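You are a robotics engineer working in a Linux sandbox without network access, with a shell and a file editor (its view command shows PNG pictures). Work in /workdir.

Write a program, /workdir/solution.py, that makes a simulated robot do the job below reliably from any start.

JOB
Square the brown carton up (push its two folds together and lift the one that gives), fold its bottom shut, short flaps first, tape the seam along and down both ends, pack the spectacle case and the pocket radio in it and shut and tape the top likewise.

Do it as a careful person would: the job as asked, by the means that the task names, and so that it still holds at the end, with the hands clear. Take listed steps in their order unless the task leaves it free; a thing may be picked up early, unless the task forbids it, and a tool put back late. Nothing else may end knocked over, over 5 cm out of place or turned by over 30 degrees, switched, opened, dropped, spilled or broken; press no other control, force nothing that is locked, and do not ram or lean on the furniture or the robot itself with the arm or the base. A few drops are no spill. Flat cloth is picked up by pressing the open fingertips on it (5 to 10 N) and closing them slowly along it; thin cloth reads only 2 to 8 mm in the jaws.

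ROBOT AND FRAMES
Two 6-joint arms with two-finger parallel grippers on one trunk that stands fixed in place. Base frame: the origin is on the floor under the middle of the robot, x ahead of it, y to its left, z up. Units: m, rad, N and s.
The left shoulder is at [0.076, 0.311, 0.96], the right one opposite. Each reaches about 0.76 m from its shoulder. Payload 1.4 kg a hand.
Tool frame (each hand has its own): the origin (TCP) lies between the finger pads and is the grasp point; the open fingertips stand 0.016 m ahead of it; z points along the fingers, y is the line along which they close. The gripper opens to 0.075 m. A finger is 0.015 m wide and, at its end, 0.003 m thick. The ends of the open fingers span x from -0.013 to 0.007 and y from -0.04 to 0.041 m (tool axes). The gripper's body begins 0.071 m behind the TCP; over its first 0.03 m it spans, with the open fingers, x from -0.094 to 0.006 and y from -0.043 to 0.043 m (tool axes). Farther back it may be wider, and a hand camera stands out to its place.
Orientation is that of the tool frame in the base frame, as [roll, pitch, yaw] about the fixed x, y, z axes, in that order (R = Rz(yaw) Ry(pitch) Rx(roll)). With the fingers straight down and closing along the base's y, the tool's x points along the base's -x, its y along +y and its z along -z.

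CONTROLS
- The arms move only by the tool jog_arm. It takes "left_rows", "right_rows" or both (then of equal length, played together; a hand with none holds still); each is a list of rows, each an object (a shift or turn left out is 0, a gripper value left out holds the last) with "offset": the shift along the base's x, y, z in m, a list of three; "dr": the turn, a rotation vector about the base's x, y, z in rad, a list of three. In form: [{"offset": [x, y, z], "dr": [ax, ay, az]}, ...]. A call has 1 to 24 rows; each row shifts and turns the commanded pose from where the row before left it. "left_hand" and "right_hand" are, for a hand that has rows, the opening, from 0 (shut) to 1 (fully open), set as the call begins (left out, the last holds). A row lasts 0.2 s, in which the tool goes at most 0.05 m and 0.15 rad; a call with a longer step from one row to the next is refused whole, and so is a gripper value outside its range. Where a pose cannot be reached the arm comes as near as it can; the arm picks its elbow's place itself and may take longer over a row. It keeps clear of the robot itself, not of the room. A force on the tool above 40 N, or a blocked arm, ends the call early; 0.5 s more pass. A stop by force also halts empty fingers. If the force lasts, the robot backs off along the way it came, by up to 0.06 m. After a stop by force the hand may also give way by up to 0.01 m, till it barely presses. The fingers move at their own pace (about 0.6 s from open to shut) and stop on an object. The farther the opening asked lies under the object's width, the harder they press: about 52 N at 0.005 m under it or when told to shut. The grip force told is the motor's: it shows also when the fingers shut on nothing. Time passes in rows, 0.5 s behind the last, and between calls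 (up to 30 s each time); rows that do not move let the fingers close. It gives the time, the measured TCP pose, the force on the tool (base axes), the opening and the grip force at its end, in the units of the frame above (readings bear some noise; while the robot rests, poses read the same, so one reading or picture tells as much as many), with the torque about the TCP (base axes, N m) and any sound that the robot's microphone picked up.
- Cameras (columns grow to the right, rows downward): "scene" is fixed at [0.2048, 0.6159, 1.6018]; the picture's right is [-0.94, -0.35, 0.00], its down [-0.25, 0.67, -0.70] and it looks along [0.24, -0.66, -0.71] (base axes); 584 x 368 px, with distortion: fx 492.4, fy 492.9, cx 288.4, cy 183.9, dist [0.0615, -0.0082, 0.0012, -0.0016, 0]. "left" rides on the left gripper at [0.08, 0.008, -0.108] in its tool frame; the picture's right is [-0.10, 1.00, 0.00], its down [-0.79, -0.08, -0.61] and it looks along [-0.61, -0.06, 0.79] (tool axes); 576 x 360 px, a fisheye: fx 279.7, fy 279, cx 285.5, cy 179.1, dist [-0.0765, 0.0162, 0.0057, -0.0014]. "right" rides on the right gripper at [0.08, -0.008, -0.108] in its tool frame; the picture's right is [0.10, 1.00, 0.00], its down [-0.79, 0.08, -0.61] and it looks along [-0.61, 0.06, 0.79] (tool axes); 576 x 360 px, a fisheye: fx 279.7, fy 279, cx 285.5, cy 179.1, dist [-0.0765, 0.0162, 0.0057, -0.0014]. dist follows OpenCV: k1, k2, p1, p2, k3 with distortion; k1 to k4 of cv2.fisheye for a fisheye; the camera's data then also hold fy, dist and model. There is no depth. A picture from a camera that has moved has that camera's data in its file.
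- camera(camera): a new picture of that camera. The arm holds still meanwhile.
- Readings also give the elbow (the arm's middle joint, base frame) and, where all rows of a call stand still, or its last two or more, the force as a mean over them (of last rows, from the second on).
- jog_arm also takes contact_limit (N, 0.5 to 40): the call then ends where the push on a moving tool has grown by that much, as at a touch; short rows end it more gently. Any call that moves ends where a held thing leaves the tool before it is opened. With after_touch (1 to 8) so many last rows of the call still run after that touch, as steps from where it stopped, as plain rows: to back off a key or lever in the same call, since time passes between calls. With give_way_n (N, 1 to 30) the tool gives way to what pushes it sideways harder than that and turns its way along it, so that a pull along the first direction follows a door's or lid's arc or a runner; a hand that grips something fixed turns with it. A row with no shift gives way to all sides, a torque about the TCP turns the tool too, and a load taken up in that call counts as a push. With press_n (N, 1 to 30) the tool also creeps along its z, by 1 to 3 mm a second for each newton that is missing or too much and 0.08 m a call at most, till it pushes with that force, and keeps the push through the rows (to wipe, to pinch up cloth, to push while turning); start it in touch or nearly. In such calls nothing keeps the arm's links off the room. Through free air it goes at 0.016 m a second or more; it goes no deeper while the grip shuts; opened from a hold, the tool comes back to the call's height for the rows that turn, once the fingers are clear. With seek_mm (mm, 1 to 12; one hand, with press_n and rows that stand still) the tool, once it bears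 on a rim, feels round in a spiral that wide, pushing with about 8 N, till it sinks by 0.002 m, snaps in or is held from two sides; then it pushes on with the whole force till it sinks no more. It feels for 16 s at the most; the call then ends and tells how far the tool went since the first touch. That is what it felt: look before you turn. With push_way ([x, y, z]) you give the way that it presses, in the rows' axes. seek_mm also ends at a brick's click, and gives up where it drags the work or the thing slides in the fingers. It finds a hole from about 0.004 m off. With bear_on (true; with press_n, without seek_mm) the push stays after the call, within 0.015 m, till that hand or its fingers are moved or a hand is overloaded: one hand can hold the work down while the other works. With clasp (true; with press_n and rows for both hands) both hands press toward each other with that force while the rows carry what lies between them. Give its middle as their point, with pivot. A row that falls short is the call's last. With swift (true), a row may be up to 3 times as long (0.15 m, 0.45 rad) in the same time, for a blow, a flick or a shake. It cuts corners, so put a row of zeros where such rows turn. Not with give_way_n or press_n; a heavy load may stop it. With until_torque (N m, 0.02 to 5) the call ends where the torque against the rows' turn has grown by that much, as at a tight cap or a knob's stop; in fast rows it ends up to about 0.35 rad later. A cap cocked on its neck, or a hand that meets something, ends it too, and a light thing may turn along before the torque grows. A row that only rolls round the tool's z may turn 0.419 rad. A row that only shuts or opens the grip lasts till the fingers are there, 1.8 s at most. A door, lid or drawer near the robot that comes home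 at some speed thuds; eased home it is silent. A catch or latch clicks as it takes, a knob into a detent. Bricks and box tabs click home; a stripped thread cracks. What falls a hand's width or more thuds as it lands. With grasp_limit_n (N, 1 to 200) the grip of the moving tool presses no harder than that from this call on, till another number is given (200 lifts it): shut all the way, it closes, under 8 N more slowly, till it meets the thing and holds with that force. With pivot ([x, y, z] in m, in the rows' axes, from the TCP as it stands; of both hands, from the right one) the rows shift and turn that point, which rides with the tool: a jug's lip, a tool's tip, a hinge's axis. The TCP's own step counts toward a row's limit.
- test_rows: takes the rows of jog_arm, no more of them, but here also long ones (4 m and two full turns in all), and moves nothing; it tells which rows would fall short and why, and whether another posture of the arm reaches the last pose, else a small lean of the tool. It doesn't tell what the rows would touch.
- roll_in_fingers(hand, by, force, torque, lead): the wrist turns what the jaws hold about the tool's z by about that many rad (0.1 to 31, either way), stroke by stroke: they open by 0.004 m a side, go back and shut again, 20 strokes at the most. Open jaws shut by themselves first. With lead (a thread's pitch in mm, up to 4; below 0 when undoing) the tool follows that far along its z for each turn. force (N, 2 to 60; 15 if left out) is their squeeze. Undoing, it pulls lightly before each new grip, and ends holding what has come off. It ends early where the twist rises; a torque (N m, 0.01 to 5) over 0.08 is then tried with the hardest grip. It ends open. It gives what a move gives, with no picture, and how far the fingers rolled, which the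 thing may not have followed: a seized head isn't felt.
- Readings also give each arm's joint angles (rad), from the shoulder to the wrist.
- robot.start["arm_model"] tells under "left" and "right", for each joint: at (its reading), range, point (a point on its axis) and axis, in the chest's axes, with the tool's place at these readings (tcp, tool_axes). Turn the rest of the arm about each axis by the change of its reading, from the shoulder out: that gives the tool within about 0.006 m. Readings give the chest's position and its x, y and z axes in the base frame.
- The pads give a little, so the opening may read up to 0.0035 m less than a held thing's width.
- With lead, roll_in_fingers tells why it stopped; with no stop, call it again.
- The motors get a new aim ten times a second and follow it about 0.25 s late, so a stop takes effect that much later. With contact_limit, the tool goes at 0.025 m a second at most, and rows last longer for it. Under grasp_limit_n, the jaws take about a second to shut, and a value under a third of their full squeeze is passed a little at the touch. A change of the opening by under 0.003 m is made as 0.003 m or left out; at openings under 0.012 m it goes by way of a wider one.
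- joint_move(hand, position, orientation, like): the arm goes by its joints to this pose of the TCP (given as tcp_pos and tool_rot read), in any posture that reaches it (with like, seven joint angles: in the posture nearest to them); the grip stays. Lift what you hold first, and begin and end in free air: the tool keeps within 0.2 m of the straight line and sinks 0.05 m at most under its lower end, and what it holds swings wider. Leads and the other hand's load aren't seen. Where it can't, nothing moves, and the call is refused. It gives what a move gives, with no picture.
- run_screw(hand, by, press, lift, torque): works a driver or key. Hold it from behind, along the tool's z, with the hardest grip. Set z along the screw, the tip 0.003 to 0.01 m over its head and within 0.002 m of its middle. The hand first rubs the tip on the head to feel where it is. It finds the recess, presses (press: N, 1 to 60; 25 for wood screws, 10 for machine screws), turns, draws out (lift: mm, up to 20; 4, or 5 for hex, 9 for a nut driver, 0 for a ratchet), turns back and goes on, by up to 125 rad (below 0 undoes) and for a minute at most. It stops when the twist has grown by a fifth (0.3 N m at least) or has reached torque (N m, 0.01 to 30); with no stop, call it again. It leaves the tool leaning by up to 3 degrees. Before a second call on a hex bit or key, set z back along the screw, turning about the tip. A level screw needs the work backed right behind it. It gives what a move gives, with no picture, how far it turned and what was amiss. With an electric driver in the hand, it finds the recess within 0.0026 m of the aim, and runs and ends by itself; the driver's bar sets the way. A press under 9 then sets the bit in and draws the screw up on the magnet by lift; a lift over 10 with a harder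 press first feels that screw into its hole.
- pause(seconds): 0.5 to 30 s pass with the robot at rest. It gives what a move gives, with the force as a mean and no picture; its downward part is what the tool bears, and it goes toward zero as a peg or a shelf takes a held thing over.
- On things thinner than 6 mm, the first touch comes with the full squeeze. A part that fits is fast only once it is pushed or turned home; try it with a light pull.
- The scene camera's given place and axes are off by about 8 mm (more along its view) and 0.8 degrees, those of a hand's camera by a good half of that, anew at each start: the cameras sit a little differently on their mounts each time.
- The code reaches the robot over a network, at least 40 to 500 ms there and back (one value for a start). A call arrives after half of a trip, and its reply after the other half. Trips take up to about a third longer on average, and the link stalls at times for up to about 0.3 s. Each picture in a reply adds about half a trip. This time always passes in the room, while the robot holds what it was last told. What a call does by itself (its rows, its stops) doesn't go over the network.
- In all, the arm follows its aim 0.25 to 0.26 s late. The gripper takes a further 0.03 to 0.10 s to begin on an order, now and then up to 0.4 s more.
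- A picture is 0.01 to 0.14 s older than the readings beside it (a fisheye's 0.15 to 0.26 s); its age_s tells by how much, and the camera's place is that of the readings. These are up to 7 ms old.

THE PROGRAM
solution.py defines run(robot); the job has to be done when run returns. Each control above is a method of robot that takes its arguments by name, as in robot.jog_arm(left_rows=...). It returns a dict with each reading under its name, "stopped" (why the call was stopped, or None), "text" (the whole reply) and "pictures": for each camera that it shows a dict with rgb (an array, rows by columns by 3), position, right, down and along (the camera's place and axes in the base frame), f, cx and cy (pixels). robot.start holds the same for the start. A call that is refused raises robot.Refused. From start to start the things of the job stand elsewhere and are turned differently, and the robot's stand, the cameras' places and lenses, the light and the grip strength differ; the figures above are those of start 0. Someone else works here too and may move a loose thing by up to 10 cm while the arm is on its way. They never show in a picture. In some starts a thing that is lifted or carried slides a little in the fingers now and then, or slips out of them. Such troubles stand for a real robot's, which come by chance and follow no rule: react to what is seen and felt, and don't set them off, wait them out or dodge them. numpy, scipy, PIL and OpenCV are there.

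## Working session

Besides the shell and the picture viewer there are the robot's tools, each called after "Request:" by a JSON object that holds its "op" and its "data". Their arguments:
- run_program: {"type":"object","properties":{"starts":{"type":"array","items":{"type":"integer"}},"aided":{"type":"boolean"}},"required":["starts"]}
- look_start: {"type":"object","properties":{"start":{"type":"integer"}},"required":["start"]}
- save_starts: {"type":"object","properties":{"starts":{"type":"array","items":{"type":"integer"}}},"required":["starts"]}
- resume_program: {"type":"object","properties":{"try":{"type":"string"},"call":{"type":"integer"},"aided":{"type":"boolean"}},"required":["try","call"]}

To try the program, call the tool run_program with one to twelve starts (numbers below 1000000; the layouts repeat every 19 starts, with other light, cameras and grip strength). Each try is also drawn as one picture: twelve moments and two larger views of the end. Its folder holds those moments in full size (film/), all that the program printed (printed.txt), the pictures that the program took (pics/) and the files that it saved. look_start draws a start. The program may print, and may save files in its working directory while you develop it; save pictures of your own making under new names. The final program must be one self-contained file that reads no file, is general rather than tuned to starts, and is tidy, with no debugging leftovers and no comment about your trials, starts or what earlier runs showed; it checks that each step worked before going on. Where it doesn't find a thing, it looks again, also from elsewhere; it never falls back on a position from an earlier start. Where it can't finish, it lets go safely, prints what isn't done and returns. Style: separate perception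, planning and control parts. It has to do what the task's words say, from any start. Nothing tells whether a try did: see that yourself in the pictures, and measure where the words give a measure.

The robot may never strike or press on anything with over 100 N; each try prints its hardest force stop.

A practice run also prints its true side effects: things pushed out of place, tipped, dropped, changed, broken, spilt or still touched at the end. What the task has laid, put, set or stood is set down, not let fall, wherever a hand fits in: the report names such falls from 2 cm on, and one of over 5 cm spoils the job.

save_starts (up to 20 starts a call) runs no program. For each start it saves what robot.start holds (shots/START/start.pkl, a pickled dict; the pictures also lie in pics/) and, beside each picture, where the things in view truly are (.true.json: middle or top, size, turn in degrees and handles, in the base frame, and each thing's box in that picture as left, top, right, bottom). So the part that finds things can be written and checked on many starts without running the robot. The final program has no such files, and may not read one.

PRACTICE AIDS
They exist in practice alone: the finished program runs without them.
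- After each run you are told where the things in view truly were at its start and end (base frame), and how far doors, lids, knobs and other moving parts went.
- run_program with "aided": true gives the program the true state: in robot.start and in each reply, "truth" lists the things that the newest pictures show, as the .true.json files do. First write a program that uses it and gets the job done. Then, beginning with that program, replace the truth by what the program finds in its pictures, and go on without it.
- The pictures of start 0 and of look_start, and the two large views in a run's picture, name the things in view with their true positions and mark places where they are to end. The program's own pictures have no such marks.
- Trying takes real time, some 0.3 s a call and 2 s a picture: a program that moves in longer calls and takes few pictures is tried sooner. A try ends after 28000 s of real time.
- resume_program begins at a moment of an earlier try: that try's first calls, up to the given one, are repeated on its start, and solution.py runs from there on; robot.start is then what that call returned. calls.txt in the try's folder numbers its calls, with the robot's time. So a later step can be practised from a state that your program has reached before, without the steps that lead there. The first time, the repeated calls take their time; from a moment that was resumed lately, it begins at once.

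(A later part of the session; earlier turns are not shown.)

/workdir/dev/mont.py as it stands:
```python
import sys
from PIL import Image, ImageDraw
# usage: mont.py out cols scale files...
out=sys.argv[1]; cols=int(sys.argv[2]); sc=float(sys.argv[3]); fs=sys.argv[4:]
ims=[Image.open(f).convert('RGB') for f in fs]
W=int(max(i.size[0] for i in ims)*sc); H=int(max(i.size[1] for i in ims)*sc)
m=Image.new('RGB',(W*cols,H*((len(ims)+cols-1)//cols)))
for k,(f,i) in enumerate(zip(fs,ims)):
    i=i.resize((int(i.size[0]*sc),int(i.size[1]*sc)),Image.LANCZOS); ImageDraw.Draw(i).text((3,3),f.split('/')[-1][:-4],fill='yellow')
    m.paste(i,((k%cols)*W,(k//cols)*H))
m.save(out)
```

```bash
cd /workdir; ls dev runs; wc -l dev/*.py
```

```text
dev:
e1.py
e2.py
e3.py
e4.py
e5.py
e6.py
e7.py
e8.py
lay.py
lib0.py
lib1.py
mk.sh
mont.py
s1.py
s2.py
sim.py
t0.py

runs:
002_start0
003_start0
004_start11
005_start11
006_start11
007_start8
008_start11
009_start11
010_start11
011_start11
012_start11
013_start11
013_start12
014_start11
014_start8
015_start11
016_start11
017_start11
   26 dev/e1.py
   20 dev/e2.py
   26 dev/e3.py
   16 dev/e4.py
   47 dev/e5.py
   44 dev/e6.py
    7 dev/e7.py
   70 dev/e8.py
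   21 dev/lay.py
  207 dev/lib0.py
  220 dev/lib1.py
   11 dev/mont.py
   25 dev/s1.py
   25 dev/s2.py
   11 dev/sim.py
    4 dev/t0.py
  780 total
```

```bash
cd /workdir/dev; cat lib1.py; cat e8.py; cat sim.py; cat mk.sh
```

```text
import numpy as np, cv2, pickle, json
from scipy.spatial.transform import Rotation as Rot
np.set_printoptions(precision=4, suppress=True, linewidth=200)
UP = np.array([0, 0, 1.])
rad = np.radians
def unit(v):
    v = np.asarray(v, float); return v / np.linalg.norm(v)
def rotv(v): return Rot.from_rotvec(np.asarray(v, float)).as_matrix()
def logr(R): return Rot.from_matrix(R).as_rotvec()
def rx(a): c, s = np.cos(a), np.sin(a); return np.array([[1, 0, 0], [0, c, -s], [0, s, c]])
def ry(a): c, s = np.cos(a), np.sin(a); return np.array([[c, 0, s], [0, 1, 0], [-s, 0, c]])
def rz(a): c, s = np.cos(a), np.sin(a); return np.array([[c, -s, 0], [s, c, 0], [0, 0, 1]])
def head(deg): return np.array([np.cos(rad(deg)), np.sin(rad(deg)), 0])
def frame(z, x=None, y=None):
    z = unit(z)
    if x is not None:
        x = unit(np.asarray(x, float) - z * np.dot(z, x)); y = np.cross(z, x)
    else:
        y = unit(np.asarray(y, float) - z * np.dot(z, y)); x = np.cross(y, z)
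    return np.column_stack([x, y, z])
def tool(yaw=0, tilt=0, roll=0):
    return rz(rad(yaw)) @ ry(-rad(tilt)) @ rz(rad(roll)) @ np.diag([-1., 1, -1])
def tipped(p, R, d=0.016): return np.asarray(p, float) - d * R[:, 2], R

class Arm:
    """joints: yaw, three pitches, wrist yaw, roll (all zero = upper arm up, rest straight ahead)"""
    LO = np.array([-2.58, -1.536, -1.536, -1.536, -1.536, -2.06]); HI = np.array([2.58, 2.06, 1.483, 1.536, 1.536, 2.06])
    KP = np.array([80, 80, 80, 10, 10, 10.])
    R0 = np.array([[0, 0, 1], [0, 1, 0], [-1, 0, 0.]]); TCP = np.array([0.044, 0, 0.1663])
    L1, FORE, L3 = 0.264, np.array([0.245, 0, 0.06]), 0.074
    def __init__(s, side): s.base = np.array([0.06, 0.3 * side, 0.96])
    def chain(s, q):
        Z = rz(q[0]); p1 = s.base + Z[:, 0] * 0.02
        p2 = p1 + (Z @ ry(q[1]))[:, 2] * s.L1
        p3 = p2 + Z @ ry(q[1] + q[2]) @ s.FORE
        R4 = Z @ ry(q[1] + q[2] + q[3]); w = p3 + R4[:, 0] * s.L3
        R = R4 @ rz(q[4]) @ rx(q[5]) @ s.R0
        return w + R @ s.TCP, R, np.array([s.base, p1, p2, p3, w, w]), np.array([UP, Z[:, 1], Z[:, 1], Z[:, 1], R4[:, 2], R[:, 2]])
    def ik(s, p, R):
        w = p - R @ s.TCP - s.base; a = np.arctan2(w[1], w[0])
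        M = rz(-a) @ R @ s.R0.T
        th = np.arctan2(-M[2, 0], M[0, 0])
        r, z = np.hypot(w[0], w[1]) - 0.02 - s.L3 * np.cos(th), w[2] + s.L3 * np.sin(th)
        L2 = np.hypot(s.FORE[0], s.FORE[2]); d = np.hypot(r, z)
        c = (d * d - s.L1 ** 2 - L2 ** 2) / (2 * s.L1 * L2); e = np.arccos(np.clip(c, -1, 1))
        q2 = np.arctan2(r, z) - np.arctan2(L2 * np.sin(e), s.L1 + L2 * np.cos(e))
        q3 = e - np.pi / 2 + np.arctan2(s.FORE[2], s.FORE[0])
        q = np.array([a, q2, q3, (th - q2 - q3 + np.pi) % (2 * np.pi) - np.pi, np.arcsin(np.clip(M[1, 0], -1, 1)), np.arctan2(-M[1, 2], M[1, 1])])
        return q, min((q - s.LO).min(), (s.HI - q).min(), (s.L1 + L2 - d) * 10)
    def loaded(s, pose, F, at=(0, 0, 0.016), T=(0, 0, 0)):
        q, _ = s.ik(*pose); p, R, P, A = s.chain(q)
        tau = np.cross(A, p + R @ np.asarray(at) - P) @ np.asarray(F, float) + A @ np.asarray(T, float)
        return s.chain(q + tau / s.KP)[:2]
ARM = {'left': Arm(1), 'right': Arm(-1)}

def project(c, P):
    P = np.atleast_2d(P) - np.asarray(c['position'])
    X = P @ np.column_stack([c['right'], c['down'], c['along']])
    k = c['dist']
    if c['model'] == 'fisheye':
        r = np.hypot(X[:, 0], X[:, 1]) + 1e-12; th = np.arctan2(r, X[:, 2]); t2 = th * th
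        d = th * (1 + t2 * (k[0] + t2 * (k[1] + t2 * (k[2] + t2 * k[3])))) / r
        x, y = X[:, 0] * d, X[:, 1] * d
    else:
        a, b = X[:, 0] / X[:, 2], X[:, 1] / X[:, 2]; r2 = a * a + b * b
        d = 1 + r2 * (k[0] + r2 * (k[1] + r2 * k[4]))
        x = a * d + 2 * k[2] * a * b + k[3] * (r2 + 2 * a * a); y = b * d + k[2] * (r2 + 2 * b * b) + 2 * k[3] * a * b
    return np.column_stack([c['f'] * x + c['cx'], c['fy'] * y + c['cy']])
def rays(c, uv):
    uv = np.atleast_2d(np.asarray(uv, float))
    K = np.array([[c['f'], 0, c['cx']], [0, c['fy'], c['cy']], [0, 0, 1.]])
    if c['model'] == 'fisheye': n = cv2.fisheye.undistortPoints(uv[:, None], K, np.array(c['dist'], float))[:, 0]
    else: n = cv2.undistortPoints(uv[:, None], K, np.array(c['dist'], float))[:, 0]
    d = np.column_stack([n, np.ones(len(n))]) @ np.array([c['right'], c['down'], c['along']])
    return d / np.linalg.norm(d, axis=1)[:, None]
def onplane(c, uv, z):
    d = rays(c, uv); p = np.asarray(c['position'])
    return p + d * ((z - p[2]) / d[:, 2])[:, None]
def topview(c, z, x0, x1, y0, y1, res=0.001):
    xs = np.arange(x1, x0, -res); ys = np.arange(y1, y0, -res)
    X, Y = np.meshgrid(xs, ys, indexing='ij')
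    uv = project(c, np.column_stack([X.ravel(), Y.ravel(), np.full(X.size, z)])).astype(np.float32).reshape(*X.shape, 2)
    return cv2.remap(np.ascontiguousarray(c['rgb']), uv[..., 0], uv[..., 1], cv2.INTER_LINEAR)

TABLE = 0.735
HANDS = ('left', 'right')
def between(a, b, t): return a[0] + (b[0] - a[0]) * t, rotv(logr(b[1] @ a[1].T) * t) @ a[1]
def rows_needed(a, b, step, turn): return max(np.linalg.norm(a[0] - b[0]) / step, np.linalg.norm(logr(a[1] @ b[1].T)) / turn)
class Bot:
    def __init__(s, robot):
        s.r = robot; s.truth = {}; s.last = None; s.note(robot.start)
        if s.last is None: s.note(robot.pause(seconds=0.5))
        s.cmd = {h: s.pose(h) for h in HANDS}
    def note(s, r):
        if 'left_tcp_pos' in r: s.last = r
        for t in r.get('truth', []) or []: s.truth[t['name']] = t
        for k in r:
            if 'sound' in k or 'hear' in k: print('SOUND', k, r[k])
    def pose(s, h): return np.array(s.last[h + '_tcp_pos']), Rot.from_euler('xyz', s.last[h + '_tool_rot']).as_matrix()
    def cam(s, name):
        r = s.r.camera(camera=name); s.note(r); return r['pictures'][name]
    def path(s, left=None, right=None, step=0.04, turn=0.12, **kw):
        T = {h: t for h, t in (('left', left), ('right', right)) if t is not None}
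        N = len(next(iter(T.values()))); rows = {h: [] for h in T}; at = {h: s.cmd[h] for h in T}; worst = {h: 9 for h in T}
        for i in range(N):
            n = max(1, int(np.ceil(max(rows_needed(at[h], T[h][i], step, turn) for h in T) - 1e-6)))
            for h in T:
                p, R = T[h][i]; worst[h] = min(worst[h], ARM[h].ik(p, R)[1])
                rows[h] += [{'offset': ((p - at[h][0]) / n).tolist(), 'dr': (logr(R @ at[h][1].T) / n).tolist()}] * n; at[h] = (p, R)
        if min(worst.values()) < 0.0: print('LOW MARGIN', {k: round(float(v), 2) for k, v in worst.items()})
        N = len(next(iter(rows.values())))
        for i in range(0, N, 24):
            r = s.r.jog_arm(**{h + '_rows': v[i:i + 24] for h, v in rows.items()}, **kw); s.note(r)
            short = [k + ': ' + str(r[k]) for k in r if 'out of reach' in k]
            if r['stopped'] or short:
                print('STOP', str(r['stopped'])[:90], str(short)[-110:])
                for h in T: s.cmd[h] = s.pose(h)
                return False
        s.cmd.update(at); return True
    def go(s, left=None, right=None, **kw):
        return s.path(left=left and [left], right=right and [right], **kw)
    def move(s, left=None, right=None, step=0.04, turn=0.12, **kw):
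        T = {h: t for h, t in (('left', left), ('right', right)) if t is not None}; Q = {}; n = 1
        for h, t in T.items():
            q0 = ARM[h].ik(*s.cmd[h])[0]; q1, m = ARM[h].ik(*t); Q[h] = (q0, q1)
            S = [ARM[h].chain(q0 + (q1 - q0) * t)[:2] for t in np.linspace(0, 1, 11)]
            n = max(n, int(np.ceil(10.3 * max(rows_needed(a, c, step, turn) for a, c in zip(S, S[1:])))))
        return s.path(**{h: [ARM[h].chain(a + (c - a) * t)[:2] for t in np.linspace(0, 1, n + 1)[1:]] for h, (a, c) in Q.items()}, step=step, turn=turn, **kw)
    def grip(s, n=4, **kw):
        return s.path(**{h: [s.cmd[h]] * n for h in HANDS if h + '_hand' in kw}, **kw)
    def show(s, tag='', hands=HANDS):
        for h in hands:
            p, R = s.pose(h)
            print(tag, h, 'p', p, 'err', (1000 * (p - s.cmd[h][0])).round(0), np.degrees(logr(R @ s.cmd[h][1].T)).round(0), 'F', s.last[h + '_force'], 'gap', s.last[h + '_finger_gap'])
    def look(s, h, campos, target, up=(0, 0, -1)):
        sg = 1 if h == 'right' else -1
        Ct = frame([-0.61, 0.06 * sg, 0.79], x=[0.10 * sg, 1, 0])
        R = frame(np.array(target, float) - campos, y=-np.array(up, float)) @ Ct.T
        return np.array(campos) - R @ np.array([0.08, -0.008 * sg, -0.108]), R
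def tell(b, tag='', cams=('scene',)):
    seen = {}
    for c in cams:
        r = b.r.camera(camera=c); b.note(r)
        for t in r.get('truth', []): seen[t['name']] = t
    o = [f"[{tag}] t={b.last['time']:.0f}"]
    c = seen.get('brown carton')
    if c: o.append(f"c={c['centre']} yaw={c['yaw']} tilt={c['tilt']}")
    for n, t in seen.items():
        if 'now' in t: o.append(''.join(w[0] if w != 'back' else 'k' for w in n.split()[2:]) + f"={t['now']:.0f}")
    print(' '.join(o), 'F', b.last['left_force'], b.last['right_force'])
    return seen
def L(pose, F, **k): return ARM['left'].loaded(pose, F, **k)
def Rr(pose, F, **k): return ARM['right'].loaded(pose, F, **k)
def gunframe(s, al):
    al = rad(al); x = np.cos(al) * s - np.sin(al) * UP; z = np.cross(s, UP)
    return np.column_stack([x, np.cross(z, x), z])
def gunpose(roller, s, al, beta=20, gx=-0.075, gz=-0.008):
    G = gunframe(s, al); return roller + G @ np.array([gx - 0.141, 0.032, gz]), G @ tool(0, beta, 180)
def loadpic(f):
    c = json.load(open(f[:-4] + '.json')); c['rgb'] = cv2.imread(f[:-4] + '.png')[..., ::-1].copy(); return c
def hand_spheres(gap):
    S = []
    for z, xs, y, r in ((0.0, (-0.022, 0.003), 0.002, 0.003), (-0.02, (-0.043, -0.02, 0.002), 0.005, 0.005), (-0.04, (-0.065, -0.035, 0.0), 0.009, 0.008), (-0.058, (-0.083, -0.045, -0.007), 0.015, 0.014)):
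        S += [(x, s * (gap / 2 + y), z, r) for x in xs for s in (-1, 1)]
    S += [(x, y, -0.085, 0.016) for x in (-0.08, -0.045, -0.008) for y in (-0.033, 0, 0.033)]
    S += [(-0.044, 0, z, 0.034) for z in (-0.12, -0.15, -0.18)]
    S += [(0.09, 0, -0.118, 0.018), (0.03, 0, -0.12, 0.008), (0.06, 0, -0.12, 0.008)]
    return np.array(S)
def ikv(arm, p, R):
    """batch: returns q, margin, link spheres"""
    W = p - R @ arm.TCP; w = W - arm.base; a = np.arctan2(w[..., 1], w[..., 0]); ca, sa = np.cos(a), np.sin(a)
    T = R @ arm.R0.T; M0 = ca[..., None] * T[..., 0, :] + sa[..., None] * T[..., 1, :]; M1 = ca[..., None] * T[..., 1, :] - sa[..., None] * T[..., 0, :]
    th = np.arctan2(-T[..., 2, 0], M0[..., 0])
    r, z = np.hypot(w[..., 0], w[..., 1]) - 0.02 - arm.L3 * np.cos(th), w[..., 2] + arm.L3 * np.sin(th)
    L2 = np.hypot(arm.FORE[0], arm.FORE[2]); d = np.hypot(r, z)
    e = np.arccos(np.clip((d * d - arm.L1 ** 2 - L2 ** 2) / (2 * arm.L1 * L2), -1, 1))
    q2 = np.arctan2(r, z) - np.arctan2(L2 * np.sin(e), arm.L1 + L2 * np.cos(e)); q3 = e - np.pi / 2 + np.arctan2(arm.FORE[2], arm.FORE[0])
    q = np.stack([a, q2, q3, (th - q2 - q3 + np.pi) % (2 * np.pi) - np.pi, np.arcsin(np.clip(M1[..., 0], -1, 1)), np.arctan2(-M1[..., 2], M1[..., 1])], -1)
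    m = np.minimum(np.minimum(q - arm.LO, arm.HI - q).min(-1), (arm.L1 + L2 - d) * 10)
    def at(r, z): return arm.base + np.stack([(r + 0.02) * ca, (r + 0.02) * sa, z], -1)
    el, wr = at(arm.L1 * np.sin(q2), arm.L1 * np.cos(q2)), at(r, z)
    top = W + 0.055 * np.stack([np.sin(th) * ca, np.sin(th) * sa, np.cos(th)], -1)
    return q, m, np.stack([top, wr, wr * 0.67 + el * 0.33, wr * 0.33 + el * 0.67, el], -2)
LINK_R = np.array([0.036, 0.04, 0.04, 0.045, 0.05])
def body(h, p, R, gap):
    S = hand_spheres(gap); q, m, links = ikv(ARM[h], p, R)
    return m, np.concatenate([p[..., None, :] + np.einsum('...ij,kj->...ki', R, S[:, :3]), links], -2), np.r_[S[:, 3], LINK_R]
def box_dist(P, box):
    c, G, hs = box; d = np.abs((P - c) @ G) - hs
    return np.linalg.norm(np.maximum(d, 0), axis=-1) + np.minimum(d.max(-1), 0)
def clearance(P, rr, boxes):
    d = (P[..., 2] - TABLE - rr).min(-1)
    for bx in boxes: d = np.minimum(d, (box_dist(P, bx) - rr).min(-1))
    return d
HL, HW, HH, FLAP, CARD = 0.11, 0.075, 0.0456, 0.076, 0.0033
def flap_box(c, G, out, ang, sgn=1):
    """flap over the wall whose outward normal is out (carton axes); ang in degrees inward"""
    out = np.asarray(out, float); short = out[0] != 0; along = np.cross(UP, out); a = rad(ang)
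    d = sgn * UP * np.cos(a) - out * np.sin(a); hinge = out * ((HL if short else HW) + CARD / 2) + sgn * UP * (HH - 0.004 * short)
    return c + G @ (hinge + d * FLAP / 2), G @ np.column_stack([along, d, np.cross(along, d)]), np.array([(HW if short else HL) - 0.003, FLAP / 2, CARD / 2])
OUT = {'L': (-1, 0, 0), 'R': (1, 0, 0), 'N': (0, -1, 0), 'F': (0, 1, 0)}
def carton_boxes(c, G, ang):
    B = [(c + G @ (np.array(o) * [HL, HW, 0]), G, np.array([CARD if o[0] else HL, CARD if o[1] else HW, HH])) for o in OUT.values()]
    return B + [flap_box(c, G, OUT[k], ang.get(k, 0)) for k in OUT]
CAND = np.array([tool(y, t, r) for y in range(-180, 180, 15) for t in range(10, 81, 10) for r in range(-180, 180, 30)])
def choose(h, tips, boxes, gap=0, cand=CAND, want=0.02):
    m = np.full(len(cand), 9.); cl = np.full(len(cand), 9.); keep = np.arange(len(cand))
    for P, bx in zip(tips, boxes):
        R = cand[keep]; mm, X, rr = body(h, P - 0.016 * R[:, :, 2], R, gap); m[keep] = np.minimum(m[keep], mm)
        ok = mm > 0.05; keep = keep[ok]
        d = np.min([box_dist(X[ok], x) for x in bx] + [X[ok][..., 2] - TABLE], 0) - rr
        depth = np.r_[0.016 - hand_spheres(gap)[:, 2], np.ones(5)]
        cl[keep] = np.minimum(cl[keep], (d / np.minimum(want, 0.25 * depth)).min(-1))
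    sc = np.minimum(m[keep] / 0.4, cl[keep]); k = keep[np.argmax(sc)]
    print('choose', h, 'margin %.2f clear %.2f' % (m[k], cl[k]), 'z', cand[k][:, 2].round(2), 'x', cand[k][:, 0].round(2))
    return cand[k]
def tube_boxes(A, u, a):
    f = np.cross(UP, u); d = np.cos(rad(a)) * u + np.sin(rad(a)) * UP; G = np.column_stack([u, f, UP]); H = np.column_stack([d, f, np.cross(d, f)]); A = A + CARD * UP
    return [(A + 0.15 * d + 0.11 * u, G, np.array([0.11, 0.122, CARD])), (A + 0.075 * d, H, np.array([0.075, 0.118, CARD])), (A + 0.22 * u + 0.075 * d, H, np.array([0.075, 0.118, CARD]))]
def wall_angle(S): return [180 - t['now'] if 'back' in n else t['now'] for n, t in S.items() if n.endswith('wall')][0]
def flat(b):
    c = b.truth['brown carton']; C = np.array(c['centre']); C[2] = TABLE; u = head(c['yaw']); return C - 0.11 * u, c['yaw']
def drag(b, A1, y1):
    A0, y0 = flat(b)
    RL, RR = tool(-35, 25), tool(0, 25)
    def at(t, z, F):
        A = A0 + (A1 - A0) * t; u = head(y0 + (y1 - y0) * t)
        return L(tipped(A + 0.06 * u + z * UP, RL), -F * UP), Rr(tipped(A + 0.30 * u + z * UP, RR), -F * UP)
    b.move(*at(0, 0.06, 0), left_hand=0, right_hand=0); b.go(*at(0, 0.01, 6), step=0.015)
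    P = [at(t, 0.01, 6) for t in np.linspace(0, 1, 10)]; b.path([p[0] for p in P], [p[1] for p in P])
    b.go(*at(1, 0.06, 0), step=0.02); tell(b, 'off')

def angle(b):
    r = b.r.camera(camera='scene'); b.note(r)
    a = [180 - t['now'] if 'back' in t['name'] else t['now'] for t in r['truth'] if t['name'].endswith('wall')]
    return a[0] if a else -1

TIP = np.array([[x, y, 0.016] for x in (-0.013, 0.007) for y in (-0.003, 0.003)])
def corner(P, inward, f, xt, yt, off):
    """pose with the tip's lowest corner at P's height and its leading corner over P"""
    hd = np.cos(rad(off)) * f + np.sin(rad(off)) * inward; side = np.cos(rad(off)) * inward - np.sin(rad(off)) * f
    z = -UP * np.cos(rad(xt)) + hd * np.sin(rad(xt)); x = -hd * np.cos(rad(xt)) - UP * np.sin(rad(xt))
    R = frame(z * np.cos(rad(yt)) + side * np.sin(rad(yt)), x=x); T = TIP @ R.T; lead = T[np.argmax(T @ inward + 0.3 * T[:, 2])]
    return P - np.array([lead[0], lead[1], T[:, 2].min()]), R

def sweep(b, at, AA, **kw):
    P = [at(a) for a in AA]; return b.path([p[0] for p in P], [p[1] for p in P], **kw)
def square(b):
    A, yaw = flat(b); u = head(yaw); f = np.cross(UP, u); B = A + 0.22 * u
    def fold(a): return B + 0.15 * (np.cos(rad(a)) * u + np.sin(rad(a)) * UP)
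    def Lp(d, z, a=0): return corner(A - d * u + z * UP, u, f, 5, np.interp(a, [20, 90], [33, 42]), 10)
    def Rp(d, z, a=0):
        t = np.clip((a - 15) / 30, 0, 1)
        return corner(fold(a) + d * u + (z - 0.005 * min(1, a / 10)) * UP, -u, f, 28 + 4 * t, 15 + 27 * t, 30 * (1 - t))
    b.move(Lp(0.018, 0.03), Rp(0.018, 0.03), left_hand=0, right_hand=0)
    b.go(L(Lp(0.018, 0), -3 * UP), Rr(Rp(0.018, 0), -3 * UP), step=0.012)
    b.go(L(Lp(0.0, 0), 6 * u - 3 * UP), Rr(Rp(0.0, 0), -6 * u - 3 * UP), step=0.008)
    def at(a):
        F = np.interp(a, [0, 12, 25, 45], [20, 20, 11, 6])
        return L(Lp(0, 0, a), F * u - 3 * UP), Rr(Rp(0, 0.002, a), F * unit(A + 0.08 * u - fold(a)))
    b.go(*at(2), step=0.01); sweep(b, at, np.linspace(2, 14, 8)); tell(b, '14'); sweep(b, at, np.linspace(16, 45, 14)); tell(b, '45'); b.show()
    def at2(a, F=4):
        return L(Lp(0, 0, a), (F + 1) * u - 3 * UP), Rr(Rp(0, 0.002, a), F * unit(B - 0.06 * u - fold(a)))
    for a0, a1 in ((47, 60), (62, 75), (77, 90), (92, 105), (107, 118)):
        sweep(b, at2, np.linspace(a0, a1, 6)); tell(b, str(a1), ('scene', 'right'))
    for a0, a1 in ((116, 100), (98, 85), (83, 70)):
        sweep(b, lambda a: at2(a, 1), np.linspace(a0, a1, 5)); tell(b, str(a1))
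    b.go(Lp(0.025, 0.02, 90), Rp(0.03, 0.02, 70), step=0.01); tell(b, 'rel'); b.note(b.r.pause(seconds=10)); tell(b, '10s')
def clasp(c, psi, phi, d, F, gam=58):
    u = head(psi); f = np.cross(UP, u); e = np.cos(rad(phi)) * f - np.sin(rad(phi)) * UP; g = rad(gam)
    RL = frame(np.sin(g) * u + np.cos(g) * e, x=np.sin(g) * e - np.cos(g) * u)
    RR = frame(-0.65 * u + 0.6 * f - 0.55 * UP, x=-f - UP)
    return L(tipped(c - (0.117 + d) * u, RL), F * u), Rr(tipped(c + (0.115 + d) * u, RR), -F * u)
def turn(b, c0, psi0, c1, psi1, F=6):
    pl, pr = clasp(c0, psi0, 40, 0.03, 0)
    b.move(pl, (pr[0] + 0.08 * UP + 0.03 * head(psi0), pr[1]), left_hand=0.8, right_hand=0); b.go(pl, pr, step=0.02)
    b.go(*clasp(c0, psi0, 40, 0, F), step=0.008); tell(b, 'clasped')
    def at(t):
        c = c0 + (c1 - c0) * np.clip(t * 2, 0, 1); c[2] = np.interp(t, [0, 0.3, 0.85, 1], [c0[2], TABLE + 0.165, TABLE + 0.165, c1[2] + 0.02])
        return clasp(c, np.interp(t, [0.05, 0.4], [psi0, psi1]), np.interp(t, [0.25, 0.85], [40, 130]), 0, F)
    sweep(b, at, np.linspace(0, 1, 41)); tell(b, 'turned'); b.show()
    b.go(*clasp(c1 - 0.005 * UP, psi1, 130, 0, F), step=0.008); b.go(*clasp(c1, psi1, 130, 0.03, 0), step=0.008); tell(b, 'set')
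def run(robot):
    b = Bot(robot)
    A, y = flat(b); M = A + 0.185 * head(y); M[0] = 0.43; M[1] += 0.015
    drag(b, M - 0.185 * head(-90), -90)
    square(b)
    return
    A, y = flat(b); c = A + 0.11 * head(y) + 0.078 * UP
    turn(b, c, y, np.array([0.45, -0.14, TABLE + 0.122]), -62)
# dry run with a fake robot: prints margins only
import sys,glob
exec(open('/workdir/solution.py').read())
class Fake:
    def __init__(s,n):
        s.start=pickle.load(open(f'/workdir/shots/{n}/start.pkl','rb')); T={}
        for f in glob.glob(f'/workdir/shots/{n}/pics/*.true.json'):
            for t in json.load(open(f))['things']: T[t['name']]=t
        s.start['truth']=list(T.values()); s.start['stopped']=None
    def __getattr__(s,k): return lambda **kw: s.start
run(Fake(int(sys.argv[1])))
#!/bin/bash
cat "$@" > /workdir/solution.py
```

Request:
{"op": "run_program", "data": {"starts": [11], "aided": true}}

```text
start 11: the program ran to its end; ended at 61 s after 38 calls; force stops 0; side effects: none; picture: runs/018_start11/film.png
truly, at the start (base frame, m): brown carton middle [0.494, -0.051, 0.737], turned -87.0 degrees; spectacle case middle [0.577, 0.24, 0.757], turned 114.0 degrees; brown carton inside top [0.455, -0.053, 0.813], turned -87.0 degrees; pocket radio middle [0.546, 0.316, 0.77], turned -160.0 degrees; brown carton back bottom flap middle [0.418, -0.205, 0.746], turned to 0.0 degrees (shut 90.0, open 0.0); red tape gun middle [0.56, -0.484, 0.764], turned 4.0 degrees; brown carton back wall middle [0.502, -0.201, 0.746], turned to 178.0 degrees (shut 90.0, open 0.0); brown carton back top flap middle [0.586, -0.197, 0.746], turned to 0.0 degrees (shut 90.0, open 0.0)
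truly, at the end (base frame, m): brown carton middle [0.476, -0.009, 0.737], turned -88.0 degrees; spectacle case middle [0.577, 0.24, 0.757], turned 114.0 degrees; brown carton inside top [0.436, -0.01, 0.814], turned -88.0 degrees; pocket radio middle [0.546, 0.316, 0.77], turned -160.0 degrees; brown carton left wall middle [0.474, 0.03, 0.761], turned to 16.1 degrees (shut 90.0, open 0.0); brown carton left bottom flap middle [0.394, 0.026, 0.761], turned to -0.0 degrees (shut 90.0, open 0.0); brown carton front bottom flap middle [0.392, -0.012, 0.737], turned to -0.0 degrees (shut 90.0, open 0.0); brown carton left top flap middle [0.554, 0.033, 0.761], turned to -0.0 degrees (shut 90.0, open 0.0); brown carton back wall middle [0.481, -0.153, 0.782], turned to 163.9 degrees (shut 90.0, open 0.0); brown carton back bottom flap middle [0.398, -0.156, 0.782], turned to 0.0 degrees (shut 90.0, open 0.0); brown carton right wall middle [0.483, -0.191, 0.758], turned to 16.1 degrees (shut 90.0, open 0.0); brown carton right bottom flap middle [0.403, -0.194, 0.758], turned to 0.9 degrees (shut 90.0, open 0.0); brown carton front top flap middle [0.559, -0.005, 0.737], turned to 0.1 degrees (shut 90.0, open 0.0); brown carton right top flap middle [0.563, -0.188, 0.758], turned to -0.1 degrees (shut 90.0, open 0.0); brown carton back top flap middle [0.565, -0.149, 0.782], turned to 0.0 degrees (shut 90.0, open 0.0); lost property tray middle [0.562, 0.277, 0.742], turned 112.0 degrees
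truly, parts that move: brown carton back bottom flap turns from 90 (shut) to 0 (open) degrees: 0 at the start, 0 to 0 on the way, 0 at the end; brown carton back wall turns from 90 (shut) to 0 (open) degrees: 178 at the start, 120.2 to 178 on the way, 163.9 at the end; brown carton back top flap turns from 90 (shut) to 0 (open) degrees: 0 at the start, 0 to 0 on the way, 0 at the end; brown carton left wall turns from 90 (shut) to 0 (open) degrees: 2 at the start, 2 to 59.8 on the way, 16.1 at the end; brown carton left bottom flap turns from 90 (shut) to 0 (open) degrees: 0 at the start, 0 to 0 on the way, -0 at the end; brown carton left top flap turns from 90 (shut) to 0 (open) degrees: 0 at the start, 0 to 0 on the way, -0 at the end; brown carton front bottom flap turns from 90 (shut) to 0 (open) degrees: 0 at the start, 0 to 0 on the way, -0 at the end; brown carton front top flap turns from 90 (shut) to 0 (open) degrees: 0 at the start, 0 to 0.1 on the way, 0.1 at the end
[off] t=11 c=[0.459, -0.043, 0.737] yaw=-88.0 tilt=0 lw=2 kbf=0 kw=178 lbf=0 fbf=0 ltf=0 ktf=0 ftf=0 F [3.7, -3.5, -1.4] [0.6, -0.2, -0.4]
[14] t=23 c=[0.46, -0.042, 0.737] yaw=-88.0 tilt=0 lw=14 lbf=0 kw=166 ltf=0 kbf=0 fbf=0 ftf=0 ktf=0 F [-2.0, 15.6, 1.6] [3.6, -17.9, 0.0]
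[45] t=26 c=[0.465, -0.044, 0.737] yaw=-92.0 tilt=0 lw=46 lbf=0 kw=134 ltf=0 fbf=0 kbf=0 ktf=0 ftf=0 F [-0.4, 5.1, 1.2] [-1.3, -3.6, -0.4]
 left p [0.4437 0.0752 0.7517] err [ 3. 13.  0.] [ 3. -0.  1.] F [-0.4, 5.1, 1.2] gap 0.0
 right p [ 0.4428 -0.2669  0.8472] err [  6. -14.  -4.] [-3. -1. -1.] F [-1.3, -3.6, -0.4] gap 0.0
[60] t=29 c=[0.466, -0.044, 0.738] yaw=-92.0 tilt=0 lw=58 lbf=0 kw=122 ltf=0 fbf=0 kbf=0 ktf=0 ftf=0 rw=58 rbf=-0 rtf=-0 F [2.0, 1.1, 1.3] [1.7, -3.0, -0.9]
[75] t=32 c=[0.466, -0.043, 0.754] yaw=-92.0 tilt=8 rw=60 lw=60 rbf=-0 lbf=0 rtf=-0 kw=120 ltf=0 kbf=0 fbf=0 ktf=0 ftf=0 F [0.2, 1.4, 1.8] [3.7, -2.6, -1.1]
[90] t=34 c=[0.469, -0.038, 0.776] yaw=-91.0 tilt=20 rw=54 rbf=-0 lw=54 lbf=0 rtf=-0 kw=126 kbf=0 ltf=0 fbf=0 ktf=0 ftf=0 F [0.8, 3.1, 2.9] [3.6, -2.8, 0.9]
[105] t=37 c=[0.476, -0.031, 0.789] yaw=-87.0 tilt=28 rw=51 rbf=-0 lw=51 lbf=0 kw=129 rtf=-0 kbf=0 ltf=0 fbf=0 ktf=0 ftf=0 F [-1.0, 3.4, 3.2] [1.0, -5.1, 3.1]
[118] t=40 c=[0.479, -0.016, 0.81] yaw=-84.0 tilt=41 lw=41 lbf=0 rbf=1 rw=41 fbf=0 ltf=0 kbf=0 kw=139 ftf=0 rtf=-0 ktf=0 F [0.0, 1.4, 2.3] [1.4, -0.4, 0.8]
[100] t=43 c=[0.479, -0.022, 0.802] yaw=-84.0 tilt=37 rbf=1 rw=36 lw=36 lbf=0 kbf=0 kw=144 ltf=0 fbf=0 ftf=0 ktf=0 F [0.4, 1.2, 3.2] [-0.2, -0.3, -0.8]
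[85] t=45 c=[0.479, -0.029, 0.79] yaw=-85.0 tilt=29 rbf=1 rw=36 lw=36 lbf=0 kbf=0 kw=144 ltf=0 fbf=0 ftf=0 ktf=0 F [2.1, 1.1, 2.8] [-0.5, 0.9, -2.3]
[70] t=47 c=[0.478, -0.035, 0.775] yaw=-86.0 tilt=21 rbf=1 rw=36 lw=36 lbf=0 kbf=0 kw=144 ltf=0 fbf=0 ftf=0 ktf=0 F [-1.3, 0.7, 2.7] [-0.7, 0.5, 0.2]
[rel] t=49 c=[0.476, -0.028, 0.762] yaw=-87.0 tilt=13 lw=36 rbf=1 rw=36 lbf=0 kw=144 kbf=0 ltf=0 fbf=0 ktf=0 ftf=0 F [0.5, -0.3, -0.5] [-4.1, 1.5, -1.0]
[10s] t=60 c=[0.476, -0.009, 0.737] yaw=-88.0 tilt=0 lw=16 lbf=-0 fbf=-0 ltf=-0 kw=164 kbf=0 rw=16 rbf=1 ftf=0 ktf=0 F [1.4, 0.0, -0.2] [-0.6, 0.6, -1.4]
```

```bash
cd /workdir; ls runs/018_start11/pics | grep png; python dev/mont.py pics/m.png 3 1 $(ls runs/018_start11/pics/*_scene.png | sed -n 3,8p)
```

```text
000_left.png
000_right.png
000_scene.png
006_scene.png
013_scene.png
015_scene.png
017_scene.png
018_right.png
020_scene.png
021_right.png
023_scene.png
024_right.png
026_scene.png
027_right.png
029_scene.png
030_right.png
032_scene.png
034_scene.png
036_scene.png
038_scene.png
041_scene.png
```

View /workdir/pics/m.png

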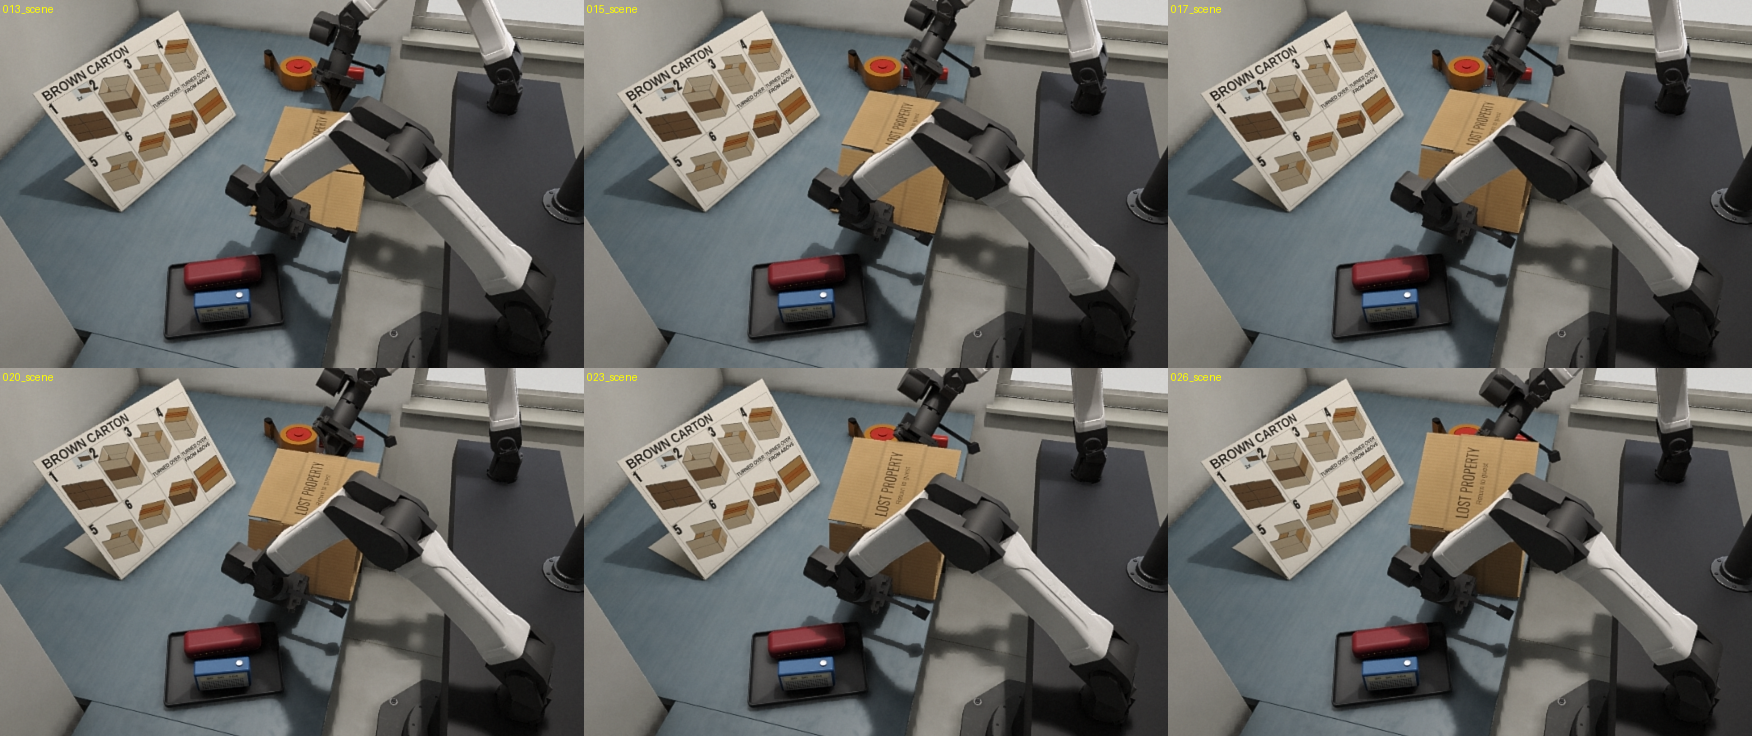

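```bash
cd /workdir; python dev/mont.py pics/m.png 3 1 runs/018_start11/pics/0{18,21,24,27,30}_right.png; tail -30 runs/018_start11/calls.txt | cut -c1-200
```

```text
9 20.0 s jog_arm
10 22.6 s jog_arm
11 22.8 s camera
12 26.5 s jog_arm
13 26.8 s camera
14 28.9 s jog_arm
15 29.2 s camera
16 29.6 s camera
17 31.8 s jog_arm
18 32.0 s camera
19 32.4 s camera
20 34.5 s jog_arm
21 34.8 s camera
22 35.2 s camera
23 37.3 s jog_arm
24 37.5 s camera
25 37.9 s camera
26 40.1 s jog_arm
27 40.3 s camera
28 40.7 s camera
29 42.6 s jog_arm
30 42.9 s camera
31 44.8 s jog_arm
32 45.1 s camera
33 47.0 s jog_arm
34 47.3 s camera
35 49.0 s jog_arm
36 49.3 s camera
37 60.2 s pause
38 60.4 s camera
```

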